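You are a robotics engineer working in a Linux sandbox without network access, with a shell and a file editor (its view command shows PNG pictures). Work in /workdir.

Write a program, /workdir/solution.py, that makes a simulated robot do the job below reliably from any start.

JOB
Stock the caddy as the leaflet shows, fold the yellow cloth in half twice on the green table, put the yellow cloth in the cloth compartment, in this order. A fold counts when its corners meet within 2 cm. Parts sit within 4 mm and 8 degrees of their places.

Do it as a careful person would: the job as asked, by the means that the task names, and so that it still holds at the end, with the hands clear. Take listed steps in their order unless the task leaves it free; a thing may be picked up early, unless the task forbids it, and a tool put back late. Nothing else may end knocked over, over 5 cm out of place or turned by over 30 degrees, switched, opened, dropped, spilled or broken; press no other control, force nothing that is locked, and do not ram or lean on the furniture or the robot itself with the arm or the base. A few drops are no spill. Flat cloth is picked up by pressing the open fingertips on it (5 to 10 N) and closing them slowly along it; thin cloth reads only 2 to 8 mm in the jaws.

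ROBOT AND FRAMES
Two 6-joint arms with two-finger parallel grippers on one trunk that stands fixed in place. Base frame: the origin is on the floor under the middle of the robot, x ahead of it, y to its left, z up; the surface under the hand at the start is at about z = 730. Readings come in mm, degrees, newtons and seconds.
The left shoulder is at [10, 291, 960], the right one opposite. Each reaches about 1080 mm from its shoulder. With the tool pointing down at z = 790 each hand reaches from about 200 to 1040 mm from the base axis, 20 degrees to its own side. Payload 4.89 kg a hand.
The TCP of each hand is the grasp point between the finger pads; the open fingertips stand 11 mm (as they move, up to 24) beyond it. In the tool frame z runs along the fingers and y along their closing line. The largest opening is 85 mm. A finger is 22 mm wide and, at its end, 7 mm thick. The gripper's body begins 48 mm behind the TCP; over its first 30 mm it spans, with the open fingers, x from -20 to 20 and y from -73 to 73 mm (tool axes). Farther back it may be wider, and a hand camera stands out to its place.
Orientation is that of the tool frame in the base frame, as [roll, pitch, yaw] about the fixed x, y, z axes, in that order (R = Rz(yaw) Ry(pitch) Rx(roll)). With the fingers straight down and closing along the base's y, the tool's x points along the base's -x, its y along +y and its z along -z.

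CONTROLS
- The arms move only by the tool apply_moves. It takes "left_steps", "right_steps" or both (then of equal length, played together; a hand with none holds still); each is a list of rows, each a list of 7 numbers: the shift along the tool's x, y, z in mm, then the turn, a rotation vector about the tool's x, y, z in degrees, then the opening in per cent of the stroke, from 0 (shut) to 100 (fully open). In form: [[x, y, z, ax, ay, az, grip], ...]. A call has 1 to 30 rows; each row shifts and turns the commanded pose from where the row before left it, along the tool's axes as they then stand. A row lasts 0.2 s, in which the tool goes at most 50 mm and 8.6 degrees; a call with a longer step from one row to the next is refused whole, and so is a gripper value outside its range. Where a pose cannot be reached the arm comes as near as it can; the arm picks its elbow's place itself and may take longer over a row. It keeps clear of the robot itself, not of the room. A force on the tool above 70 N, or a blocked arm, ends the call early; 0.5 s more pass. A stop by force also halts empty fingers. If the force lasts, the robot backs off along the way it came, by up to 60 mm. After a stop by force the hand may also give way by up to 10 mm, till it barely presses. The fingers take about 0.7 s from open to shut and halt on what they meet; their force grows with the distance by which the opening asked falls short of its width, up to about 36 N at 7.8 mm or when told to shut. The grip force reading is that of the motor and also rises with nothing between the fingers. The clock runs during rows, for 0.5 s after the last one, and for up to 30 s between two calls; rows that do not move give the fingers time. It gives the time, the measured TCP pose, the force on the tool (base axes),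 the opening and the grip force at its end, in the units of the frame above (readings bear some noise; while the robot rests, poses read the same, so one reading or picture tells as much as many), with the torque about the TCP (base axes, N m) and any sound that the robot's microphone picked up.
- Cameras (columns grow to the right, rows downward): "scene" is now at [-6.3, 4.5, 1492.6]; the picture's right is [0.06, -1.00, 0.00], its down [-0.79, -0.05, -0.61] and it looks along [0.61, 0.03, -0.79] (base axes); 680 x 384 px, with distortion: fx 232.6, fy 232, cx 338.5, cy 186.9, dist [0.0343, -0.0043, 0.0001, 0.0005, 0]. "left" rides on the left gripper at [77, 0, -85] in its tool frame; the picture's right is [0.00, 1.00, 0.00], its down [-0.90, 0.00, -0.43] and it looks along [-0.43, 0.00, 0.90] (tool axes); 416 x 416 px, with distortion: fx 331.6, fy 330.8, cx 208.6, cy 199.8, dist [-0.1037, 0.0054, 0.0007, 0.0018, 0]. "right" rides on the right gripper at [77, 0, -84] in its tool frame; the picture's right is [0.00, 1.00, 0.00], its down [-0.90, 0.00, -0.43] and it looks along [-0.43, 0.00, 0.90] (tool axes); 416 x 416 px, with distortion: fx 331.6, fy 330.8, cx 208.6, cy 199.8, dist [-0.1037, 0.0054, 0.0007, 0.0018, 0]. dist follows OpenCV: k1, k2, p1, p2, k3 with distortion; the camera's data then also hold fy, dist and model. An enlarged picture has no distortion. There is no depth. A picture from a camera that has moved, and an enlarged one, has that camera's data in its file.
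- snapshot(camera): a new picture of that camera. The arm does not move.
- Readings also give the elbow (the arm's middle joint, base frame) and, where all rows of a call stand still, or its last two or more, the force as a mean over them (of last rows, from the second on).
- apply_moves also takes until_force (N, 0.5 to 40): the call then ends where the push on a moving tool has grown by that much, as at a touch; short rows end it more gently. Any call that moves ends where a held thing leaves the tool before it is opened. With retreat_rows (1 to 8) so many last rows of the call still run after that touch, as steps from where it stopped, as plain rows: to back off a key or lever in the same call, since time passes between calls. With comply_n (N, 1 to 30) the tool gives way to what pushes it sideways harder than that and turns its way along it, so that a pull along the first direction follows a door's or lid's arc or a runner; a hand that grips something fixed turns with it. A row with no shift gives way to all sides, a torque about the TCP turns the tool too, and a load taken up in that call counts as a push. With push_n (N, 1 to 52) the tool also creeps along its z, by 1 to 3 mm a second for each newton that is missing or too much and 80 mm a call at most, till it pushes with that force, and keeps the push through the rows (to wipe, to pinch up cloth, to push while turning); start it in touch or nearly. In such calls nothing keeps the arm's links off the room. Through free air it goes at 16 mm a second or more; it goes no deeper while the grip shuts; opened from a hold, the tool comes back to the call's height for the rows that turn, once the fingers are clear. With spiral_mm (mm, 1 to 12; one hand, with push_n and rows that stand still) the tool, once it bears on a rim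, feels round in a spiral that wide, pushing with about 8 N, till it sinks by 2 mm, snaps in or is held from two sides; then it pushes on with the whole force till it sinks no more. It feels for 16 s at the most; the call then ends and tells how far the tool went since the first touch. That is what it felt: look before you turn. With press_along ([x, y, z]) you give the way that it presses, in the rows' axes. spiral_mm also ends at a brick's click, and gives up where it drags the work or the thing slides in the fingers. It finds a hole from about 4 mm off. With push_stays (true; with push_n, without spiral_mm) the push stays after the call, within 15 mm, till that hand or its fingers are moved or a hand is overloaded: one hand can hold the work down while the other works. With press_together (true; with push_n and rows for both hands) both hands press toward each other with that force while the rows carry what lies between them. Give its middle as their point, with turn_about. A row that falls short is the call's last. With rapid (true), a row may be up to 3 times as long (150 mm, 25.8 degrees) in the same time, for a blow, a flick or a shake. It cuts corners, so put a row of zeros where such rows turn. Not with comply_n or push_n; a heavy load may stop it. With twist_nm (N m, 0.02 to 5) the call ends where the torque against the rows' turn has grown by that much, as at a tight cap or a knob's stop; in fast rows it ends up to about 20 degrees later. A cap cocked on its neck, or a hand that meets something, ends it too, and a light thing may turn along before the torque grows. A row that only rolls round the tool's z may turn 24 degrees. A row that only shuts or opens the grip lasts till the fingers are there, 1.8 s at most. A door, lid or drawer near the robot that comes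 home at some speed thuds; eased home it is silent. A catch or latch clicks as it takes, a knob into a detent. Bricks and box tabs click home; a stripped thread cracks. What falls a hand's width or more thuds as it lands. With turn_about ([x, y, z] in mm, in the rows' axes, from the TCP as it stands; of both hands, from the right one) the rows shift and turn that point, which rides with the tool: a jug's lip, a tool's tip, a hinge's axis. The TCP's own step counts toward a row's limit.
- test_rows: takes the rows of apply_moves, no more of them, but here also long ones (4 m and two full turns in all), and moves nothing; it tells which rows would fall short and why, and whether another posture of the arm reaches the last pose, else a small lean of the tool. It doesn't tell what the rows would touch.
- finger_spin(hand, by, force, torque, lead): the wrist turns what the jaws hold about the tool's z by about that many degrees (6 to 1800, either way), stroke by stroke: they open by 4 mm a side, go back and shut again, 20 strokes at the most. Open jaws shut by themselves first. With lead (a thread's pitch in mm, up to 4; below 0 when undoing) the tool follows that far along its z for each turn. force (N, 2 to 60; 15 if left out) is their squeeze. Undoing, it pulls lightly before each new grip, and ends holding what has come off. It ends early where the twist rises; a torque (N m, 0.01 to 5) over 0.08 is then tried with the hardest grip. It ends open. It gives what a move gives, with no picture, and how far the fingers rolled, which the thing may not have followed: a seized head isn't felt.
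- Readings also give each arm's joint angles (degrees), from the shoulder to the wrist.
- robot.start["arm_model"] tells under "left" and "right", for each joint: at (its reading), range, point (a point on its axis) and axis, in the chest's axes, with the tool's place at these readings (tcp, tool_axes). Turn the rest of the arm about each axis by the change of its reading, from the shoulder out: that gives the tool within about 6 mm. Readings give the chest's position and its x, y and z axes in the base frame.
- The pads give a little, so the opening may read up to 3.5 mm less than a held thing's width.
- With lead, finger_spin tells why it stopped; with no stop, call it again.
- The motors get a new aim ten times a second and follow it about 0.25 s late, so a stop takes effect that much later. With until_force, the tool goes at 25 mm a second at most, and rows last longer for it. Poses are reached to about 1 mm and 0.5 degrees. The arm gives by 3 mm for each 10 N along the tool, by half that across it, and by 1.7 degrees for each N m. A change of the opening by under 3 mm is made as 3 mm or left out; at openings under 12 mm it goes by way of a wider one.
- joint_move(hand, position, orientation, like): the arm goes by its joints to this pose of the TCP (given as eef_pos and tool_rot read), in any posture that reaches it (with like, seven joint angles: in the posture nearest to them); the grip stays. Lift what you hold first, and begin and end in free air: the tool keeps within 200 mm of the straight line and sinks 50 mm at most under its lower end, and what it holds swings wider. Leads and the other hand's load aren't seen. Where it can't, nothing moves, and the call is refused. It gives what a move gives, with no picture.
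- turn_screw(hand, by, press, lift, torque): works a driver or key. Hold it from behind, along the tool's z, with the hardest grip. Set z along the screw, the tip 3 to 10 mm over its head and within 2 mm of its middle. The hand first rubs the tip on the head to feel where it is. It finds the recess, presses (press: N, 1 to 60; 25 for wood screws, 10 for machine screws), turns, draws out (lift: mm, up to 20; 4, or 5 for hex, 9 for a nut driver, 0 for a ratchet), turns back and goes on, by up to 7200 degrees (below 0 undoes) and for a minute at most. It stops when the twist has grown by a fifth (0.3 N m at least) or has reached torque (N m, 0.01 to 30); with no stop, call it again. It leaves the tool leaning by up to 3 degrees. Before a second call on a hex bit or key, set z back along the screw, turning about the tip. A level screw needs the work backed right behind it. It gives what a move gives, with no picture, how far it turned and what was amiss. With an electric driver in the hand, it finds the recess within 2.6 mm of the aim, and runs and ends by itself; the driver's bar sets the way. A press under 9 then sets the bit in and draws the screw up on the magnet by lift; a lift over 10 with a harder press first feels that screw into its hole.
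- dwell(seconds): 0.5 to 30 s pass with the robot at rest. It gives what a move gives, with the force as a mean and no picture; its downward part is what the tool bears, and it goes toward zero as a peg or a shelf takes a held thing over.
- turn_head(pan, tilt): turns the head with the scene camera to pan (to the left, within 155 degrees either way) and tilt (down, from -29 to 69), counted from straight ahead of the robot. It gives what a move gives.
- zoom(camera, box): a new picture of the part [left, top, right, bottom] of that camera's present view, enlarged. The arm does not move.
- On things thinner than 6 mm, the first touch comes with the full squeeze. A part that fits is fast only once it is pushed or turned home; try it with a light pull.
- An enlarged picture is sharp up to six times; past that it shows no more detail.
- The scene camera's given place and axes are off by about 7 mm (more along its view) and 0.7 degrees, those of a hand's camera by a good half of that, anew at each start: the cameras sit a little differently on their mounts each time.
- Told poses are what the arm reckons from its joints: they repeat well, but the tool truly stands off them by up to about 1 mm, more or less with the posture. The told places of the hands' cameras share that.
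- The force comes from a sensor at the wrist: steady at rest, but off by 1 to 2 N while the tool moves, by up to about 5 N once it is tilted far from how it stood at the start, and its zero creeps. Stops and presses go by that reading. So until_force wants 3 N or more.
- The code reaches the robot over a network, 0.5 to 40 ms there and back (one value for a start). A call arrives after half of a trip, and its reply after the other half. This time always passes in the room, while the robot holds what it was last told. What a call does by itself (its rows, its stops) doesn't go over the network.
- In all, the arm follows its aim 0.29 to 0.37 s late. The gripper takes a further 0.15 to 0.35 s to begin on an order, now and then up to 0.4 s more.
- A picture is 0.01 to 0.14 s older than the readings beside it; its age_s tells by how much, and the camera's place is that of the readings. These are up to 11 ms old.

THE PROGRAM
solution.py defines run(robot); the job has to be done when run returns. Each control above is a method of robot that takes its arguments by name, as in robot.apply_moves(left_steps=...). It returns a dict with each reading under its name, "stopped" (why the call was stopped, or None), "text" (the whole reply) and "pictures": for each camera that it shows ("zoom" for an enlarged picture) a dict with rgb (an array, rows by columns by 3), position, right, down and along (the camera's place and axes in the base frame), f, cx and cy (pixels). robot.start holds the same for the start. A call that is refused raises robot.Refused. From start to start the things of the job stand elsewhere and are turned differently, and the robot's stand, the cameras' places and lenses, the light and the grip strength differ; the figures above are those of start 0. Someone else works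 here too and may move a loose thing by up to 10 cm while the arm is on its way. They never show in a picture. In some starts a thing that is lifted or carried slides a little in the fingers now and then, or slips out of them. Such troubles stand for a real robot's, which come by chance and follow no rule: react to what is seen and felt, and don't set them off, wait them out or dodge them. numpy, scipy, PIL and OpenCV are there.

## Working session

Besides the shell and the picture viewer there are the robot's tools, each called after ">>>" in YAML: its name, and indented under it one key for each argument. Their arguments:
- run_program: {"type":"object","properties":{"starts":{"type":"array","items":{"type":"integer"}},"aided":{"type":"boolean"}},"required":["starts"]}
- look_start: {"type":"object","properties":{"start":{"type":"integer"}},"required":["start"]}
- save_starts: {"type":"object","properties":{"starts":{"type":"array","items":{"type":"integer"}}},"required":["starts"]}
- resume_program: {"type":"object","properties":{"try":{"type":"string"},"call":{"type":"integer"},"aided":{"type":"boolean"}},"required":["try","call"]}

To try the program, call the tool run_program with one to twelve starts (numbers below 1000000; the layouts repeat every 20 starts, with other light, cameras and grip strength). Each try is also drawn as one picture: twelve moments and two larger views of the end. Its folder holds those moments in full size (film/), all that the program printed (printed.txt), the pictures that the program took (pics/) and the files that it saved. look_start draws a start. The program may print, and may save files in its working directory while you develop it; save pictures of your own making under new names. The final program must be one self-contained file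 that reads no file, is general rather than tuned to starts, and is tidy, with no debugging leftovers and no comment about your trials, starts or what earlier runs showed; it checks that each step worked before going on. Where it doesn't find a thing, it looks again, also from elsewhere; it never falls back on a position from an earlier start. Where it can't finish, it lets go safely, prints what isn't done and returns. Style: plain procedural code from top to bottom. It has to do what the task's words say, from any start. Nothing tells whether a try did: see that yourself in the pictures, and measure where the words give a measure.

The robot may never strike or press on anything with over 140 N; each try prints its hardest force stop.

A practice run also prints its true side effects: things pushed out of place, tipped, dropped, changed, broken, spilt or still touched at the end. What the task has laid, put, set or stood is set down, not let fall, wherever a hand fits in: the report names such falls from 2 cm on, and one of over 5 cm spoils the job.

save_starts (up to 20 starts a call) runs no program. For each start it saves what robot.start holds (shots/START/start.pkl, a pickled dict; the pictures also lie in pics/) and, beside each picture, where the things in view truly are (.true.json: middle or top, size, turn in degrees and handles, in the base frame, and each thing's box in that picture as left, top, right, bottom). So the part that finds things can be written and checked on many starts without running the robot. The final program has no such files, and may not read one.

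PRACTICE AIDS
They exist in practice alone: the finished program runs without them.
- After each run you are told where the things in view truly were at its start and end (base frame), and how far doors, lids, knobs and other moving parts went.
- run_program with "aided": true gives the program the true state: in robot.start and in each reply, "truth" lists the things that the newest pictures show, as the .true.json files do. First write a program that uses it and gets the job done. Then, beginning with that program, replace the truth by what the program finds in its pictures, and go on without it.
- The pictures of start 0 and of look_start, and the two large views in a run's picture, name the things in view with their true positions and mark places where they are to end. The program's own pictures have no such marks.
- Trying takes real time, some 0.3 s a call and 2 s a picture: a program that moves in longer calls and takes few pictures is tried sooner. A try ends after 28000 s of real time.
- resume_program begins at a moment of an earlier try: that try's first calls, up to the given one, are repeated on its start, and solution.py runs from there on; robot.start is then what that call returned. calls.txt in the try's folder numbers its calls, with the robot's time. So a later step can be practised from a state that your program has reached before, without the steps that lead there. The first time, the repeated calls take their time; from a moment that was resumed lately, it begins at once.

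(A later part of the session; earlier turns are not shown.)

```bash
cd /workdir && ls && wc -l src/*.py dev/*.py && cat build.sh && cat src/a_head.py src/b_move.py
```

```text
__pycache__
build.sh
cl.sh
dev
mont.py
pics
runs
seq.py
seq2.py
shots
show.sh
show2.sh
solution.py
src
start0
   121 src/a_head.py
   200 src/b_move.py
    74 src/c_see.py
   266 src/d_find.py
   370 src/e_parts.py
   476 src/f_cloth.py
    14 src/z_run.py
    13 dev/arm.py
    24 dev/c1.py
    59 dev/cadfit.py
    27 dev/chooks.py
    38 dev/e1.py
    53 dev/e2.py
    14 dev/e3.py
    44 dev/e4.py
    12 dev/e5.py
    54 dev/e6.py
   421 dev/f_cloth_025.py
    44 dev/fitprof.py
    57 dev/flat2.py
    79 dev/flat3.py
   158 dev/flat4.py
     8 dev/geo.py
    48 dev/hooks.py
    63 dev/lib0.py
   129 dev/lib1.py
   166 dev/lib2.py
   177 dev/lib3.py
   208 dev/lib4.py
     7 dev/load.py
    33 dev/m0.py
    34 dev/m1.py
    26 dev/m2.py
    38 dev/m3.py
    81 dev/m4.py
    22 dev/m5.py
    53 dev/m6.py
    49 dev/m7.py
    25 dev/m8.py
    14 dev/mkres.py
    13 dev/mkset.py
    25 dev/mock.py
    10 dev/mock2.py
    20 dev/p1.py
    17 dev/peg.py
    25 dev/prof.py
     7 dev/r_flat.py
     8 dev/r_fold.py
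     5 dev/res.py
    36 dev/sc.py
    26 dev/sc2.py
    10 dev/t4.py
    13 dev/t5.py
    10 dev/t6.py
    13 dev/t7.py
    25 dev/t8.py
    18 dev/t9.py
    22 dev/tcl.py
    22 dev/tfind.py
    11 dev/th.py
    62 dev/two.py
  4197 total
#!/bin/bash
# build.sh [extra dev files]
cd /workdir; cat src/[a-z]_*.py "$@" > solution.py; python3 -m py_compile solution.py && python3 -m pyflakes solution.py 2>/dev/null; wc -l solution.py
"""Stock the caddy, fold the yellow cloth in half twice and lay it in the cloth compartment.

Lengths are in mm and angles in degrees. A pose is a position and a rotation matrix in the base frame.
"""
from functools import cache

import cv2
import numpy as np
from scipy.ndimage import map_coordinates
from scipy.optimize import least_squares
from scipy.spatial.transform import Rotation

TABLE = 730.0
UP = np.array([0.0, 0.0, 1.0])
HANDS = ('left', 'right')
SIDE = {'left': 1, 'right': -1}
CAMERA = np.array([77.0, 0.0, -85.0])
PARKED = {'left': (430, 480, 1050), 'right': (400, -640, 1050)}

# The parts, in the leaflet's order. shape: convex pieces from the foot up, each a colour and (height, radius) pairs.
# place: the holder's middle and the height of its rim, in the caddy's frame. rim: the rim's radius.
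# hold: the fingertips' height on the part. width: what the jaws close on.
PARTS = {
    'dusting brush': dict(
        shape=[('brown', [(0, 12.4), (35, 12.4), (39, 10.5)]), (None, [(39, 9.8), (49, 9.8)]),
               ('dark', [(49, 9.8), (70.5, 13), (74.5, 9.7)])],
        place=(-54.1, -59.6, 27.8), rim=15.2, hold=26, width=26),
    'screen cleaner': dict(
        shape=[('blue', [(0, 15), (54, 15), (62, 13), (68, 9)]), ('white', [(65, 10), (87.5, 10), (88.5, 9)])],
        place=(-54.1, 0.2, 27.8), rim=17.7, hold=36, width=30),
    'contact spray can': dict(
        shape=[('red', [(0, 17.5), (63, 17.5)]), (None, [(63, 17.5), (74, 15.8)]),
               ('red', [(73, 15.8), (93, 15.8), (95, 14.3)])],
        place=(-54.1, 60.0, 27.8), rim=20.1, hold=46, width=35),
    'fuse pack': dict(
        shape=[('yellow', [(0, 1), (29, 1)])],
        place=(-116.7, -2.8, 17.6), rim=0, hold=15, width=22),
    'tape roll': dict(
        shape=[('orange', [(0, 26), (18.4, 26)])],
        place=(-117.0, 54.5, 23.0), rim=0, hold=6, width=52),
    'heat paste': dict(
        shape=[('grey', [(0, 14), (36, 14)]), ('white', [(36, 14), (37, 14)])],
        place=(-130.8, -44.6, 19.7), rim=16.5, hold=18, width=28),
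    'solder dispenser': dict(
        shape=[('green', [(0, 9.7), (51, 9.7)]), ('dark', [(51, 10.3), (59, 10.3), (61, 7)])],
        place=(-100.0, -70.2, 23.8), rim=12.5, hold=32, width=21),
}
JAW_ROOM = 11.0
FUSE_HALF = (24.7, 10.7)
CADDY_HALF = (155.0, 93.0)
CADDY_FLOOR = 6.0
COMPARTMENT = np.array([66.0, 0.0, CADDY_FLOOR])
CLOTH = 274.0

# Ranges of greenness, warmth and lightness (see tones).
COLOURS = {
    'table': ((0.11, 0.30), (-0.12, 0.12), (-1.5, 0.9)),
    'grey': ((-0.08, 0.09), (0.02, 0.38), (-1.5, 1.5)),
    'red': ((-1.0, -0.11), (0.25, 2.5), (-2.0, 1.5)),
    'orange': ((-0.14, 0.16), (0.5, 2.5), (-1.2, 1.5)),
    'yellow': ((0.15, 1.0), (0.45, 2.5), (-1.3, 1.5)),
    'brown': ((-0.03, 0.18), (0.42, 1.05), (-1.3, 0.15)),
    'blue': ((-0.1, 0.25), (-2.0, -0.25), (-2.0, 1.0)),
    'green': ((0.27, 1.0), (-0.3, 0.25), (-1.8, -0.1)),
    'white': ((-0.07, 0.10), (0.08, 0.38), (-0.2, 1.5)),
    'dark': ((-0.08, 0.11), (0.0, 0.40), (-2.2, -0.2)),
}

S = {}  # the robot, its last readings and what is known of the table


# ---------------------------------------------------------------- geometry

def norm(v):
    return float(np.linalg.norm(v))


def unit(v):
    return np.asarray(v, float) / (norm(v) + 1e-12)


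def heading(v):
    return float(np.degrees(np.arctan2(v[1], v[0])))


def way(angle):
    return np.array([np.cos(np.radians(angle)), np.sin(np.radians(angle))])


def wrap(angle, period=360):
    return (angle + period / 2) % period - period / 2


def flat(xy, z=0.0):
    return np.array([xy[0], xy[1], z], float)


def turn(vector):
    return Rotation.from_rotvec(np.radians(vector)).as_matrix()


def spin(angle):
    return turn([0, 0, angle])


def down(yaw=0.0, lean=0.0):
    """Fingers down with the camera behind them; yaw and lean turn and tip them ahead."""
    return spin(yaw) @ np.diag([-1.0, 1.0, -1.0]) @ turn([0, -lean, 0])


def tipped(direction, angle):
    """The rotation that leans downward fingers toward a level direction."""
    d = unit(direction)
    return turn(angle * np.array([d[1], -d[0], 0]))


def grid(half, step):
    """Level shifts on a square grid."""
    ticks = np.arange(-half, half + step / 2, step)
    return np.stack(np.meshgrid(ticks, ticks, [0.0], indexing='ij'), -1).reshape(-1, 3)


# ---------------------------------------------------------------- the arms

def shoulder(hand):
    return np.array([60.0, 420.0 * SIDE[hand], 960.0])


def wrist(hand, p, R):
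    """The wrist's middle seen from the shoulder, the normal of the arm's plane and the axis that bends the wrist."""
    centre = p - 242 * R[:, 2] - shoulder(hand)
    swing = heading(centre) + SIDE[hand] * np.degrees(np.arcsin(min(1.0, 134 / norm(centre[:2]))))
    normal = flat(way(swing + 90))
    return centre, normal, unit(np.cross(R[:, 2], normal))


def stretch_and_roll(hand, p, R):
    """How far the arm has to stretch for a pose, and the angle of its last joint."""
    centre, normal, axis = wrist(hand, p, R)
    span = centre - 100 * axis
    roll = np.degrees(np.arctan2(-R[:, 0] @ np.cross(axis, R[:, 2]), -R[:, 0] @ axis))
    return norm(span - normal * (span @ normal)), SIDE[hand] * roll


def reachable(hand, p, R):
    stretch, roll = stretch_and_roll(hand, p, R)
    return stretch < 803 and abs(roll) < 160


def arm_line(hand, p, R):
    """Points along the arm from the elbow to the gripper's body."""
    centre, normal, axis = wrist(hand, p, R)
    bend = centre - 100 * axis
    forearm = bend + SIDE[hand] * 127 * normal
    span = forearm - normal * (forearm @ normal)
    length = min(norm(span), 816)
    along = (length ** 2 + 425 ** 2 - 392 ** 2) / (2 * length)
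    elbow = along * unit(span) + np.sqrt(max(0, 425 ** 2 - along ** 2)) * np.cross(unit(span), normal)
    joints = [elbow, forearm, bend, centre, centre + 142 * R[:, 2]]
    return shoulder(hand) + np.vstack([np.linspace(a, b, 8) for a, b in zip(joints, joints[1:])])


def lines_apart(one, other):
    """Whether the two arms, given by their lines, have room beside each other."""
    return np.linalg.norm(one[:, None] - other, axis=2).min() > 135


def finger_length(opening):
    """How far the fingertips stand beyond the TCP."""
    return np.sqrt(57.15 ** 2 - (opening / 2 - 4.9) ** 2) - 32.9


@cache
def hand_points(opening):
    """Points all over the fingers, the gripper, the camera and the wrist, in the tool frame."""
    tip, jaw = finger_length(opening), opening / 2
    boxes = [((-11, 11), (jaw, jaw + 8), (tip - 20, tip)), ((-11, 11), (jaw, jaw + 14), (tip - 40, tip - 20)),
             ((-14, 14), (jaw, jaw + 28), (-48, tip - 40)), ((-20, 20), (0, max(jaw + 31, 62)), (-78, -48)),
             ((-38, 38), (0, 50), (-150, -78)), ((50, 102), (0, 23), (-115, -74)), ((-45, 45), (0, 45), (-290, -150))]
    half = np.vstack([np.stack(np.meshgrid(*[np.linspace(a, b, int((b - a) / 14) + 2) for a, b in box]), -1).reshape(-1, 3)
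                      for box in boxes])
    return np.vstack([half, half * [1, -1, 1]])


def box_gap(local, half):
    beyond = abs(local) - half
    return (np.linalg.norm(np.maximum(beyond, 0), axis=1) + np.minimum(beyond.max(1), 0)).min()


def clearance(points, but=None):
    """The least distance from the points to the caddy, the leaflet and the parts."""
    foot, angle = S['leaflet']
    gaps = [box_gap((points - in_caddy([0, 0, 12])) @ spin(S['caddy'][2]), (*CADDY_HALF, 12)),
            box_gap((points - foot) @ spin(angle) @ turn([0, 20, 0]) - [70, 0, 141], (76, 216, 147))]
    for name, pose in S['parts'].items():
        if name != but:
            local = (points - middle(name, pose)) @ pose[1]
            if name == 'fuse pack':
                gaps.append(box_gap(local, (*FUSE_HALF, height(name) / 2)))
            else:
                gaps.append(box_gap(np.c_[np.hypot(local[:, 0], local[:, 1]), local[:, 2]], (radius(name), height(name) / 2)))
    return min(gaps)


def call(control, **arguments):
    reply = getattr(S['robot'], control)(**arguments)
    if 'left_eef_pos' in reply:
        S['reply'] = reply
    return reply


def width(hand):
    return S['reply'][hand + '_width']


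def force(hand):
    return np.array(S['reply'][hand + '_ft_force'], float)


def measured(hand):
    angles = S['reply'][hand + '_tool_rot']
    return np.array(S['reply'][hand + '_eef_pos'], float), Rotation.from_euler('xyz', angles, degrees=True).as_matrix()


def move(ways, step=45, wait=0, **options):
    """Move hands together along straight lines. ways gives each hand's stations (position, rotation, opening),
    where None or nothing keeps a value. Tells whether the move ran to its end."""
    aims = {hand: S['aim'][hand] for hand in ways}
    rows = {hand: [] for hand in ways}
    for stations in zip(*ways.values()):
        legs, count = {}, 1
        for hand, station in zip(ways, stations):
            p, R, opening = (*station, None, None)[:3]
            p0, R0 = aims[hand]
            aims[hand] = (p0 if p is None else np.array(p, float), R0 if R is None else R)
            if opening is not None:
                S['grip'][hand] = float(np.clip(opening / 0.85, 0, 100))
            legs[hand] = (R0, aims[hand][0] - p0, Rotation.from_matrix(R0.T @ aims[hand][1]).as_rotvec(degrees=True))
            count = max(count, int(np.ceil(norm(legs[hand][1]) / step)), int(np.ceil(norm(legs[hand][2]) / 8)))
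        for hand, (R0, shift, rotation) in legs.items():
            rows[hand] += [[*(shift @ R0 @ turn(rotation * i / count) / count).tolist(), *(rotation / count).tolist(),
                            S['grip'][hand]] for i in range(count)]
    for hand in ways:
        rows[hand] += [[0, 0, 0, 0, 0, 0, S['grip'][hand]]] * wait
    for first in range(0, len(rows[hand]), 30):
        steps = {hand + '_steps': rows[hand][first:first + 30] for hand in ways}
        if call('apply_moves', **steps, **options)['stopped']:
            break
    misses = {hand: norm(measured(hand)[0] - aims[hand][0]) for hand in ways}
    for hand in ways:
        exact = not S['reply']['stopped'] and 'push_n' not in options and misses[hand] < 8
        S['aim'][hand] = aims[hand] if exact else measured(hand)
    return not S['reply']['stopped'] and max(misses.values()) < 25


def go(hand, p=None, R=None, opening=None, **options):
    return move({hand: [(p, R, opening)]}, **options)


def shifted(hand, shift):
    return S['aim'][hand][0] + shift


def lifted(hand, z):
    """The hand's position, raised to a height over the table if it is lower."""
    return shifted(hand, UP * max(0.0, TABLE + z - S['aim'][hand][0][2]))


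def route(hand, start, goal):
    """Stations from one pose to another that turn the last joint through its middle, not against its stop."""
    first, last = (stretch_and_roll(hand, *pose)[1] for pose in (start, goal))
    if abs(last - first) < 140:
        return [goal]
    return [((start[0] + goal[0]) / 2, goal[1] @ spin(SIDE[hand] * (last - first) / 2)), goal]


def along_route(stations):
    """Poses on the way through the stations."""
    for (p0, R0), (p1, R1) in zip(stations, stations[1:]):
        rotation = Rotation.from_matrix(R0.T @ R1).as_rotvec(degrees=True)
        for share in np.linspace(0, 1, int(norm(p1 - p0) / 25 + norm(rotation) / 20) + 2):
            yield p0 + share * (p1 - p0), R0 @ turn(share * rotation)


def travel(hand, p, R, opening=None, then=()):
    """Take an empty hand to a pose over the things on the table, and on through further stations."""
    points = hand_points(85)
    for z in (150, 220, 290, 360):
        first = (lifted(hand, z), S['aim'][hand][1])
        stations = [first] + route(hand, first, (p + UP * max(0, TABLE + z - p[2]), R))
        if 'leaflet' not in S or min(clearance(q + points @ A.T) for q, A in along_route(stations)) > 8:
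            break
    stations = [first] + [(q, A, opening) for q, A in stations[1:] + [(p, R)]]
    return move({hand: stations + list(then)}, wait=1)


def park(hand):
    travel(hand, np.array(PARKED[hand], float), down())


def view(point, R, distance):
    """The pose from which a hand's camera sees a point a little above the picture's middle."""
    return point - R @ (CAMERA + distance * np.array([-0.27, 0, 0.963])), R


def snapshot(hand):
    return remounted(call('snapshot', camera=hand)['pictures'][hand], S['mount'][hand])


def head_picture(point=None, size=0):
    """The head's whole picture, or an enlarged one that spans about this size around a point."""
    if point is None:
        pic = S['wide'] = call('snapshot', camera='scene')['pictures']['scene']
    else:
        wide = S['wide']
        u, v = project(wide, point - S['head shift'])
        half = size / 2 * wide['f'] / ((point - wide['position']) @ wide['along'])
        box = np.clip([u - 1.77 * half, v - half, u + 1.77 * half, v + half], 0, wide['rgb'].shape[1::-1] * 2)
        pic = call('zoom', camera='scene', box=[int(edge) for edge in box])['pictures']['zoom']
    return dict(pic, position=pic['position'] + S['head shift'])
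```

```bash
cd /workdir && cat src/f_cloth.py src/z_run.py
```

```text
# ---------------------------------------------------------------- seeing the cloth
# A cloth as seen is its outline and the points within it, both in x and y.

def cloth_in(pic, around, half, step, z):
    """The largest yellow patch over the green table within a square, taken to lie at this height."""
    near, right, left = S['table']
    points = flat(around, TABLE + z) + grid(half, step).reshape(int(2 * half / step) + 1, -1, 3)
    pixels = project(pic, points)
    tint = sample(pic['rgb'][..., 0].astype(np.float32) - pic['rgb'][..., 2], pixels)
    mask = ((sample(coloured(pic, 'yellow'), pixels) > 0.5) & (tint > 0.45 * cv2.dilate(tint, np.ones((7, 7)))) &
            (points[..., 0] > near - 60) & (points[..., 1] > right) & (points[..., 1] < left)).astype(np.uint8)
    contour = max(cv2.findContours(mask, cv2.RETR_EXTERNAL, cv2.CHAIN_APPROX_NONE)[0], key=cv2.contourArea, default=None)
    if contour is None or cv2.contourArea(contour) * step ** 2 < 5000:
        return None
    filled = cv2.fillPoly(np.zeros_like(mask), [contour], 1)
    return points[contour[:, 0, 1], contour[:, 0, 0], :2], points[filled > 0][:, :2]


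def cloth_from_head():
    for hand in HANDS:
        park(hand)
    for pan, tilt in ((10, 52), (35, 48), (-20, 48)):
        call('turn_head', pan=pan, tilt=tilt)
        cloth = cloth_in(head_picture(), (S['table'][0] + 300, np.mean(S['table'][1:])), 600, 4, 10)
        if cloth:
            return cloth[1].mean(0)
    raise RuntimeError("the yellow cloth wasn't found")


def look_down(point, distance):
    """The left hand's picture from above a point, with the right arm out of the way."""
    poses = [view(flat(point, TABLE), down(0, lean), distance) for lean in range(-12, 40, 6)]
    pose = next((pose for pose in poses if reachable('left', *pose)), poses[-1])
    raised = {hand: (lifted(hand, 190), S['aim'][hand][1]) for hand in HANDS}
    goals = {'left': pose, 'right': (np.array([min(point[0], 600), point[1] - 330, TABLE + 260]), down())}
    ways = {hand: route(hand, raised[hand], goals[hand]) for hand in HANDS}
    if not move({hand: [raised[hand], ways[hand][0], (*goals[hand], 85)] for hand in HANDS}, wait=1):
        go('right', *goals['right'])
        go('left', *pose, 85, wait=1)
    return snapshot('left')


def look_at_cloth(around=None, z=2):
    """The whole cloth as seen from above."""
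    for attempt in range(6):
        around = cloth_from_head() if around is None else around
        pic = look_down(around, 490 + 30 * attempt)
        cloth = cloth_in(pic, around, 330, 1, z)
        if cloth:
            u, v = project(pic, np.insert(cloth[0], 2, TABLE + z, axis=1)).T
            clear_of_fingers = (v < 252) | (abs(u - pic['cx']) < 108)
            if clear_of_fingers.all() and min(u.min(), v.min()) > 5 and max(u.max(), v.max()) < 410:
                return cloth
        around = cloth and (cloth[0].min(0) + cloth[0].max(0)) / 2
    raise RuntimeError("the yellow cloth wasn't seen whole")


def openness(cloth):
    return len(cloth[1]) / CLOTH ** 2


def wedge(cloth, point, reach):
    """The direction in which the cloth lies from a point of its outline, and the angle that it fills there."""
    offsets = cloth[1][abs(cloth[1][:, 0] - point[0]) < reach] - point
    offsets = offsets[np.hypot(*offsets.T) < reach]
    return unit(offsets.mean(0)), 360 * len(offsets) / (np.pi * reach ** 2)


def bluntness(cloth, point):
    """How much blunter than a cloth's corner the outline is at a point."""
    return (max(0, wedge(cloth, point, 16)[1] - 106) + max(0, wedge(cloth, point, 40)[1] - 100)) / 20


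def flaw(cloth, point):
    """How much the outline at a point differs from a flat corner's. Under 1 is as good as flat."""
    return max(abs(wedge(cloth, point, 16)[1] - 104) / 22, abs(wedge(cloth, point, 40)[1] - 95) / 14)


def tips(cloth):
    """The points where the outline juts out."""
    outline, found = cloth[0], []
    bends = cv2.approxPolyDP(outline.astype(np.float32)[:, None], 4, True)[:, 0].astype(float)
    for point in sorted(bends, key=lambda point: wedge(cloth, point, 40)[1]):
        inward, angle = wedge(cloth, point, 40)
        if angle < 155 and all(norm(point - other) > 22 for other in found):
            close = outline[np.hypot(*(outline - point).T) < 14]
            found.append(close[np.argmin(close @ inward)])
    return found


def corners_of(cloth, turned=0):
    """The corners of a cloth that lies as a rectangle, turned by about this much: near right, far right, far left
    and near left."""
    angle = turned + wrap(cv2.minAreaRect(cloth[0].astype(np.float32))[2] - turned, 90)
    return np.array([cloth[0][np.argmax(cloth[0] @ way(angle + a))] for a in (-135, -45, 45, 135)])


def sides_of(corners):
    return np.hypot(*(corners - np.roll(corners, -1, 0)).T)


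# ---------------------------------------------------------------- handling the cloth

def work_area():
    """The middle of the free place beside the caddy."""
    wall = in_caddy(grid(1, 2) * [*CADDY_HALF, 0])[:, 1].max()
    return np.array([S['table'][0] + 170, wall + 200])


def fingertips_at(spot, z, R, opening=0):
    """The hand's pose that brings the lowest edge of the fingertips to a height over a spot of the table."""
    edge = -11 * np.sign(R[2, 0]) * min(1, abs(R[2, 0]) / 0.1)
    return flat(spot, TABLE + z) - R @ [edge, 0, finger_length(opening)], R


def stretched_to(hand, spot, z, R):
    """The same for shut fingers, which lean away from the shoulder as far as the arm's reach needs."""
    for angle in range(0, 46, 3):
        A = tipped(spot - shoulder(hand)[:2], angle) @ R
        p = flat(spot, TABLE + z) - A[:, 2] * finger_length(0)
        if stretch_and_roll(hand, p, A)[0] < 798:
            break
    return p, A


def fingertips(hand):
    p, R = S['aim'][hand]
    return p + R[:, 2] * finger_length(0)


def leans_for(hand, spot, yaw, opening):
    """The leans with which a hand can press both fingertips on a spot, the least first."""
    points, leans = hand_points(opening), []
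    for lean in (0, 12, -12, 22, -22, 32, -32):
        poses = [fingertips_at(spot, z, down(yaw, lean), opening) for z in (0, 60)]
        if all(reachable(hand, *pose) for pose in poses) and clearance(poses[0][0] + points @ poses[0][1].T) > 6:
            leans.append(lean)
    return leans


def press(spots, newtons):
    """Set each hand's fingertips on its spot of the table with about this force."""
    free = {hand: force(hand)[2] for hand in spots}
    depths = {hand: newtons / 3.3 - 1.3 for hand in spots}
    for hand in spots:
        S['aim'][hand] = (measured(hand)[0], S['aim'][hand][1])
    for attempt in range(5):
        move({hand: [fingertips_at(spot, -depths[hand], S['aim'][hand][1], width(hand))] for hand, spot in spots.items()},
             step=10, wait=1)
        lack = {hand: newtons - force(hand)[2] + free[hand] for hand in spots}
        if max(abs(missing) for missing in lack.values()) < 2:
            break
        depths = {hand: depths[hand] + lack[hand] / 3.3 for hand in spots}


def slide_fingers(shifts, first, last, rise, pace=6):
    """Open or shut the fingers along the table while each hand moves by its shift, then raise the hands."""
    openings = [*np.linspace(max(first, 12), max(last, 12), int(abs(last - first) / pace) + 1)[1:], last, last, last]
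    ways = {}
    for hand, shift in shifts.items():
        p, R = S['aim'][hand]
        ways[hand] = [(p + flat(shift) * (opening - first) / (last - first) -
                       0.85 * (finger_length(opening) - finger_length(first)) * R[:, 2], R, opening) for opening in openings]
        ways[hand].append((ways[hand][-1][0] + UP * rise,))
    move(ways)


def hover(grips, opening):
    """Bring the fingertips just over their spots. grips gives each hand's spot, its rotation and a shift."""
    ways = {}
    for hand, (spot, R, _) in grips.items():
        above = stretched_to(hand, spot, 140, R)
        ways[hand] = [route(hand, S['aim'][hand], above)[0], (*above, opening)]
        ways[hand] += [fingertips_at(spot, z, R, opening) for z in (60, 20)]
    return move(ways, wait=1)


def pinch(grips, opening, newtons=6, pace=6):
    """Pinch up the cloth, shifting the hands while the fingers shut. Tells whether every hand holds cloth."""
    if not hover(grips, opening):
        return False
    press({hand: grip[0] for hand, grip in grips.items()}, newtons)
    slide_fingers({hand: grip[2] for hand, grip in grips.items()}, opening, 0, 8, pace)
    return all(width(hand) > 0.9 for hand in grips)


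def let_go(hands):
    """Open the hands and raise them. If they are in the air, they first lower the cloth onto the free table."""
    held = np.mean([fingertips(hand) for hand in hands], 0)
    if held[2] > TABLE + 40:
        shift = flat(work_area()) - flat(held)
        move({hand: [(lifted(hand, 190),), (lifted(hand, 190) + shift,),
                     (shifted(hand, shift + UP * (TABLE + 25 - fingertips(hand)[2])),)] for hand in hands})
    move({hand: [(None, None, 42), (None,), (None,), (None,), (lifted(hand, 90),)] for hand in hands})


def line_held():
    """The line between both hands' fingertips: each hand's rotation against it, its span, middle and heading."""
    left, right = (fingertips(hand)[:2] for hand in HANDS)
    angle = 90 + wrap(heading(left - right) - 90)
    return {hand: spin(-angle) @ S['aim'][hand][1] for hand in HANDS}, norm(left - right), (left + right) / 2, angle


def holding_at(holds, span, centre, z, angle=90, tilt=np.eye(3)):
    """The poses of both hands that bring the held line's middle to a place and height, at this heading."""
    return {hand: stretched_to(hand, centre + SIDE[hand] * span / 2 * way(angle), z, tilt @ spin(angle) @ R)
            for hand, R in holds.items()}


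def carry_cloth(stations, **options):
    """Take both hands through the stations. Tells whether they got there and still hold the cloth."""
    done = move({hand: [station[hand] for station in stations] for hand in HANDS}, **options)
    return done and all(width(hand) > 0.9 for hand in HANDS)


# ---------------------------------------------------------------- spreading the cloth

def drag_out(cloth, used):
    """Hang the cloth from a tip and lay it down along the table, which brings out its corners.
    Gives the place where that tip comes to lie."""
    centre, start, end = cloth[1].mean(0), work_area() + [30, 380], work_area() + [30, -100]

    def merit(tip):
        return norm(tip - centre) / 40 - bluntness(cloth, tip) - 3 * any(norm(tip - spot) < 60 for spot in used)

    choices = [(tip, wedge(cloth, tip, 30)[0]) for tip in sorted(tips(cloth), key=merit, reverse=True)]
    for tip, inward in choices + [(centre, way(0)), (centre, way(90))]:
        spot = tip + 22 * inward
        for twist in (0, 45):
            flips = sorted((0, -180), key=lambda flip: abs(wrap(heading(inward) + twist + flip) - 90 - twist - flip))
            options = [(flip, lean) for flip in flips for lean in leans_for('left', spot, heading(inward) + twist + flip, 38)]
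            if not options:
                continue
            flip, lean = options[0]
            yaw, R = heading(inward) + twist + flip, down(90 + twist + flip)
            if pinch({'left': (spot, down(yaw, lean), (0, 0))}, 38, pace=40):
                raised = stretched_to('left', spot, 200, down(yaw))
                drag = ((start - [0, 100], 345), (end + [0, 55], 30), (end, 10))
                if move({'left': [raised] + route('left', raised, stretched_to('left', start, 390, R))}, wait=1):
                    move({'left': [stretched_to('left', place, z, R) for place, z in drag]}, step=35)
                let_go(['left'])
                return [end - [0, 20]]
            let_go(['left'])
    raise RuntimeError("the yellow cloth couldn't be picked up")


def lay_ends(direction):
    """Where the held edge begins and ends its way, toward the far side (1) or toward the robot (-1)."""
    near, y = S['table'][0], work_area()[1]
    far = min(near + 350, shoulder('right')[0] + np.sqrt(990 ** 2 - (y - 120 - shoulder('right')[1]) ** 2))
    return [np.array([x, y]) for x in ((near + 15, far - 10) if direction > 0 else (far + 20, near + 70))]


def tip_grips(hand, spot, yaws, angle, direction):
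    """The ways in which a hand can pinch a spot at about these yaws and follow the held line from its heading
    to the end of its way: the effort, the rotation and the arm's line, the easiest first."""
    goal, grips = lay_ends(direction)[1] + [0, SIDE[hand] * 120], []
    for yaw in (facing + flip for facing in yaws for flip in (0, 180)):
        final = yaw + 90 - angle
        rolls = [stretch_and_roll(hand, *stretched_to(hand, place, 100, down(a)))[1] for place, a in ((spot, yaw), (goal, final))]
        if max(map(abs, rolls)) < 150 and np.ptp(rolls) < 150:
            for lean in leans_for(hand, spot, yaw, 38):
                effort = abs(lean) / 40 + abs(wrap(yaw - yaws[0], 180)) / 40 + 0.2 * (way(final)[1] > 0)
                grips.append((effort, down(yaw, lean), arm_line(hand, *fingertips_at(spot, 0, down(yaw, lean)))))
    return sorted(grips, key=lambda grip: grip[0])


def plan_edge(cloth, ends):
    """How both hands can pinch two tips, the left one first: the effort, the grips and the direction of laying."""
    along = unit(ends[0] - ends[1])
    angle = 90 + wrap(heading(along) - 90)
    if abs(angle - 90) > 110:
        return None
    direction = -1 if (cloth[1].mean(0) - ends[0]) @ way(angle - 90) > 0 else 1
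    spots, options = [], []
    for hand, end in zip(HANDS, ends):
        inward = wedge(cloth, end, 45)[0]
        spots.append(end + 24 * inward)
        options.append(tip_grips(hand, spots[-1], heading(inward) + np.array([0, 25, -25]), angle, direction))
    for pair in sorted(((a, b) for a in options[0] for b in options[1]), key=lambda pair: pair[0][0] + pair[1][0]):
        if lines_apart(pair[0][2], pair[1][2]):
            grips = {hand: (spot, grip[1], -10 * SIDE[hand] * along) for hand, spot, grip in zip(HANDS, spots, pair)}
            return pair[0][0] + pair[1][0] + abs(angle - 90) / 200, grips, direction
    return None


def best_edge(cloth, used):
    """The plan for the two tips that are most likely neighbouring corners of the cloth, or None. They are never
    the same two that were held last."""
    points = tips(cloth)
    blunt = [bluntness(cloth, point) for point in points]
    held = [int(np.argmin([norm(point - spot) for point in points])) for spot in used]
    costs = []
    for i, j in ((i, j) for i, a in enumerate(points) for j, b in enumerate(points) if 180 < norm(a - b) < 335):
        length = norm(points[i] - points[j])
        across = (cloth[0] - points[i]) @ way(heading(points[j] - points[i]) + 90)
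        overhang = -(across * np.sign(across.mean())).min()
        cost = blunt[i] + blunt[j] + max(0, 266 - length) / 20 + max(0, length - 280) / 25 + max(0, overhang - 10) / 12
        if len(held) != 1:
            cost += (0, 0.6, np.inf)[sum(any(norm(points[k] - spot) < 70 for spot in used) for k in (i, j))]
        elif held[0] in (i, j):
            cost += 2 * (length > max(290, np.hypot(*(cloth[0] - points[held[0]]).T).max() - 10)) - blunt[held[0]]
        else:
            cost += 3
        costs.append((cost, i, j))
    best = (8 if len(used) == 1 or openness(cloth) > 0.48 else 3, None)
    for cost, i, j in sorted(costs):
        plan = cost < best[0] and plan_edge(cloth, (points[i], points[j]))
        if plan and cost + plan[0] < best[0]:
            best = (cost + plan[0], plan[1:])
    return best[1]


def pinch_tips(grips, direction):
    """Pinch up two tips. A hand that slides off a stiff corner tries again across the edge between them."""
    if not pinch(grips, 38, pace=40) and max(map(width, HANDS)) > 20:
        return False
    angle = line_held()[3]
    for hand, other in (HANDS, HANDS[::-1]):
        spot, arm = grips[hand][0], arm_line(other, *S['aim'][other])
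        options = tip_grips(hand, spot, [angle], angle, direction) if width(hand) <= 0.9 else []
        options = [R for _, R, line in options if lines_apart(line, arm) and R[:, 1] @ grips[hand][1][:, 1] > -0.1]
        if options:
            go(hand, lifted(hand, 50), opening=40)
            pinch({hand: (spot + 3 * direction * way(angle + 90), options[0], (0, 0))}, 40, 7, 10)
    return all(0.9 < width(hand) < 20 for hand in HANDS)


def stretch_edge(grips, direction):
    """Hang the cloth from an edge, draw that taut and lay the cloth down. Gives the places where it was held."""
    start, end = lay_ends(direction)
    ahead, places = np.array([direction, 0.0]), [grips[hand][0] for hand in HANDS]
    if pinch_tips(grips, direction):
        holds, span, centre, angle = line_held()
        upright = {hand: down(heading(R[:, 1]) - 90) for hand, R in holds.items()}
        lift = [holding_at(A, span - 3, centre + share * (start - centre), z, angle + share * (90 - angle))
                for share, z, A in ((0, 110, holds), (0.5, 230, holds), (1, 275, upright))]
        if carry_cloth(lift, wait=1):
            move({hand: [(shifted(hand, [0, SIDE[hand] * max(8, 160 - span / 2), 0]),)] for hand in HANDS}, step=4, until_force=3)
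            span = line_held()[1] - 4
            path = [(start + 28 * ahead, 242), (start + 85 * ahead, 205), (end - 30 * ahead, 22), (end, 8)]
            carry_cloth([holding_at(upright, span, place, z) for place, z in path], step=30)
        places = [fingertips(hand)[:2] for hand in HANDS]
    let_go(HANDS)
    return places


def iron(cloth, corner):
    """Wipe a corner flat: one finger stays on the cloth while the other slides out over the corner."""
    inward = unit(cloth[1].mean(0) - corner)
    depth = np.clip(240 - norm(cloth[1].mean(0) - corner), 45, 60)
    spot, options = corner + depth * inward, []
    for hand in HANDS:
        for yaw in heading(inward) + np.array([90, -90]):
            ending = leans_for(hand, spot - 36 * inward, yaw, 72)
            options += [(abs(lean) + 15 * (hand == 'right'), hand, yaw, lean)
                        for lean in leans_for(hand, spot, yaw, 0) if lean in ending]
    if options:
        _, hand, yaw, lean = min(options)
        if hand == 'right':
            go('left', shifted('left', [-60, 200, 0]))
        if hover({hand: (spot, down(yaw, lean), None)}, 0):
            press({hand: spot}, 6)
            slide_fingers({hand: -36 * inward}, 0, 72, 70, 8)


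def flaws(cloth):
    """For each corner of a cloth that lies nearly flat: how far it is from lying right. Under 1 is flat."""
    corners = corners_of(cloth)
    short = np.maximum(0, CLOTH - 4 - sides_of(corners))
    return np.array([flaw(cloth, corner) for corner in corners]) + (short + np.roll(short, 1)) / 30


def smooth(cloth):
    """Wipe the corners of a nearly open cloth for as long as that helps. Gives the cloth and whether it lies flat."""
    strokes, history = np.zeros(4), []
    while openness(cloth) > 0.8 and sides_of(corners_of(cloth)).min() > 205:
        faults = flaws(cloth)
        if openness(cloth) > 0.93 and faults.max() < max(1, 0.6 + 0.11 * len(history)):
            return cloth, True
        history.append(openness(cloth))
        if len(history) > 9 or (len(history) > 3 and history[-1] < min(0.94, history[-4] + 0.03)):
            break
        worst = np.argmax(faults * 0.6 ** strokes)
        strokes[worst] += 1
        iron(cloth, corners_of(cloth)[worst])
        cloth = look_at_cloth(work_area())
    return cloth, False


def spread(cloth):
    """Work the cloth until it lies flat, and give it as it then lies."""
    used, best, idle = [], 0, 0
    for attempt in range(30):
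        cloth, done = smooth(cloth)
        if done:
            return cloth
        best, idle = max(best, openness(cloth)), 0 if openness(cloth) > best + 0.04 else idle + 1
        plan = idle < 3 + 2 * (best > 0.75) and best_edge(cloth, used)
        if plan:
            used = stretch_edge(*plan)
        else:
            used, best = drag_out(cloth, used), 0
        cloth = look_at_cloth(work_area())
    raise RuntimeError("the yellow cloth didn't come to lie flat")


# ---------------------------------------------------------------- folding the cloth and putting it away

def extent(cloth, point, direction):
    """How far the cloth reaches from a point against a direction and along it."""
    offsets = cloth[1] - point
    line = offsets[abs(offsets @ [-direction[1], direction[0]]) < 6] @ direction
    return line.min(), line.max()


def facing(hand, spot, angle, close):
    """The rotation with which a hand pinches a ridge of this heading at its own end of it. Hands that are close
    together lean apart, with their cameras outward."""
    for lean in range(10 if close else 0, 35, 6):
        R = down(angle, lean) if close and hand == 'right' else down(angle - 180, lean * (1 if hand == 'left' else -1))
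        if reachable(hand, *fingertips_at(spot, 0, R)):
            break
    return R


def fold(cloth, turned, opening, end, final):
    """Lift the cloth by its middle line and lay it down doubled, with the crease toward the robot. The cloth lies
    turned by about this much; end and final are where the crease is to lie and its heading."""
    corners = corners_of(cloth, turned)
    centre, along = corners.mean(0), unit(corners[2] + corners[3] - corners[0] - corners[1])
    right, left = extent(cloth, centre, along)
    close = left - right < 200
    inset = 8 if close else 16
    spots = {'left': centre + (left - inset) * along, 'right': centre + (right + inset) * along}
    if not pinch({hand: (spot, facing(hand, spot, heading(along), close), (0, 0)) for hand, spot in spots.items()}, opening, 7):
        return let_go(HANDS)
    holds, span, centre, angle = line_held()
    length, ahead = CLOTH / 2 - opening / 2 - 1, way(final + 90)
    path = [(1, length + 26, 0), (1, length - 3, 0), (0.72, length - 22, 0), (0.22, 38, 21), (0, 12, 35)]
    stations = [holding_at(holds, span, end - share * (length + 45) * ahead, z, final, tipped(-ahead, lean))
                for share, z, lean in path]
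    if not (carry_cloth([holding_at(holds, span, centre, 150, angle), stations[0]], step=30, wait=2) and
            carry_cloth(stations[1:], step=18, wait=1)):
        return let_go(HANDS)
    off = flat(ahead) * 36
    move({hand: [(shifted(hand, UP * 4), None, 14), (None,), (None,), (shifted(hand, off + UP * 24),),
                 (shifted(hand, off + UP * 120),)] for hand in HANDS}, step=20)


def shift_folded(quarter, end, final, floor, plow=True):
    """Take the folded cloth by the ends of its far edge, where its corners lie, and lay it down with that edge
    at a place and heading, on a floor of this height."""
    corners = corners_of(quarter)
    along = unit(corners[2] - corners[1])
    outward, grips = way(heading(along) - 90), {}
    for hand, corner in zip(HANDS, corners[[2, 1]]):
        inner = corner - 33 * outward
        spot = inner + along * (extent(quarter, inner, along)[hand == 'left'] - 8 * SIDE[hand])
        spot = spot + outward * (extent(quarter, spot - 5 * SIDE[hand] * along, outward)[1] - (10 if plow else 24))
        grips[hand] = (spot, tipped(-outward, 5 if plow else 0) @ facing(hand, spot, heading(along), True), -outward * (23 if plow else 18))
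    if not pinch(grips, 46 if plow else 36, 9, 5):
        return let_go(HANDS)
    holds, span, centre, angle = line_held()
    ahead = way(final - 90)
    lift = [holding_at(holds, span, centre - back * outward, z, angle) for back, z in ((30, 60), (70, 150))]
    stations = [holding_at(holds, span, end - back * ahead, floor + z, final)
                for back, z in ((150, 145), (145, 95), (115, 77), (62, 34), (38, 8))]
    if not (carry_cloth(lift + stations[:1], step=25, wait=2) and carry_cloth(stations[1:], step=18, wait=1)):
        return let_go(HANDS)
    if not plow:
        move({hand: [(shifted(hand, -UP * 6),)] for hand in HANDS})
    slide_fingers({hand: 20 * ahead for hand in HANDS}, 6, 46, 14, 8)
    move({hand: [(shifted(hand, flat(22 * ahead, 3)),), (shifted(hand, flat(22 * ahead, 110)),)] for hand in HANDS}, step=20)

def begin(robot):
    S.clear()
    S.update({'robot': robot, 'reply': robot.start, 'parts': {}, 'stocked': [], 'dropped': set(), 'head shift': np.zeros(3),
              'mount': {hand: np.zeros(6) for hand in HANDS}, 'grip': {hand: 100.0 for hand in HANDS}})
    S['aim'] = {hand: measured(hand) for hand in HANDS}


def run(robot):
    begin(robot)
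    survey()
    for name in PARTS:
        stock(name)
    park('right')
```

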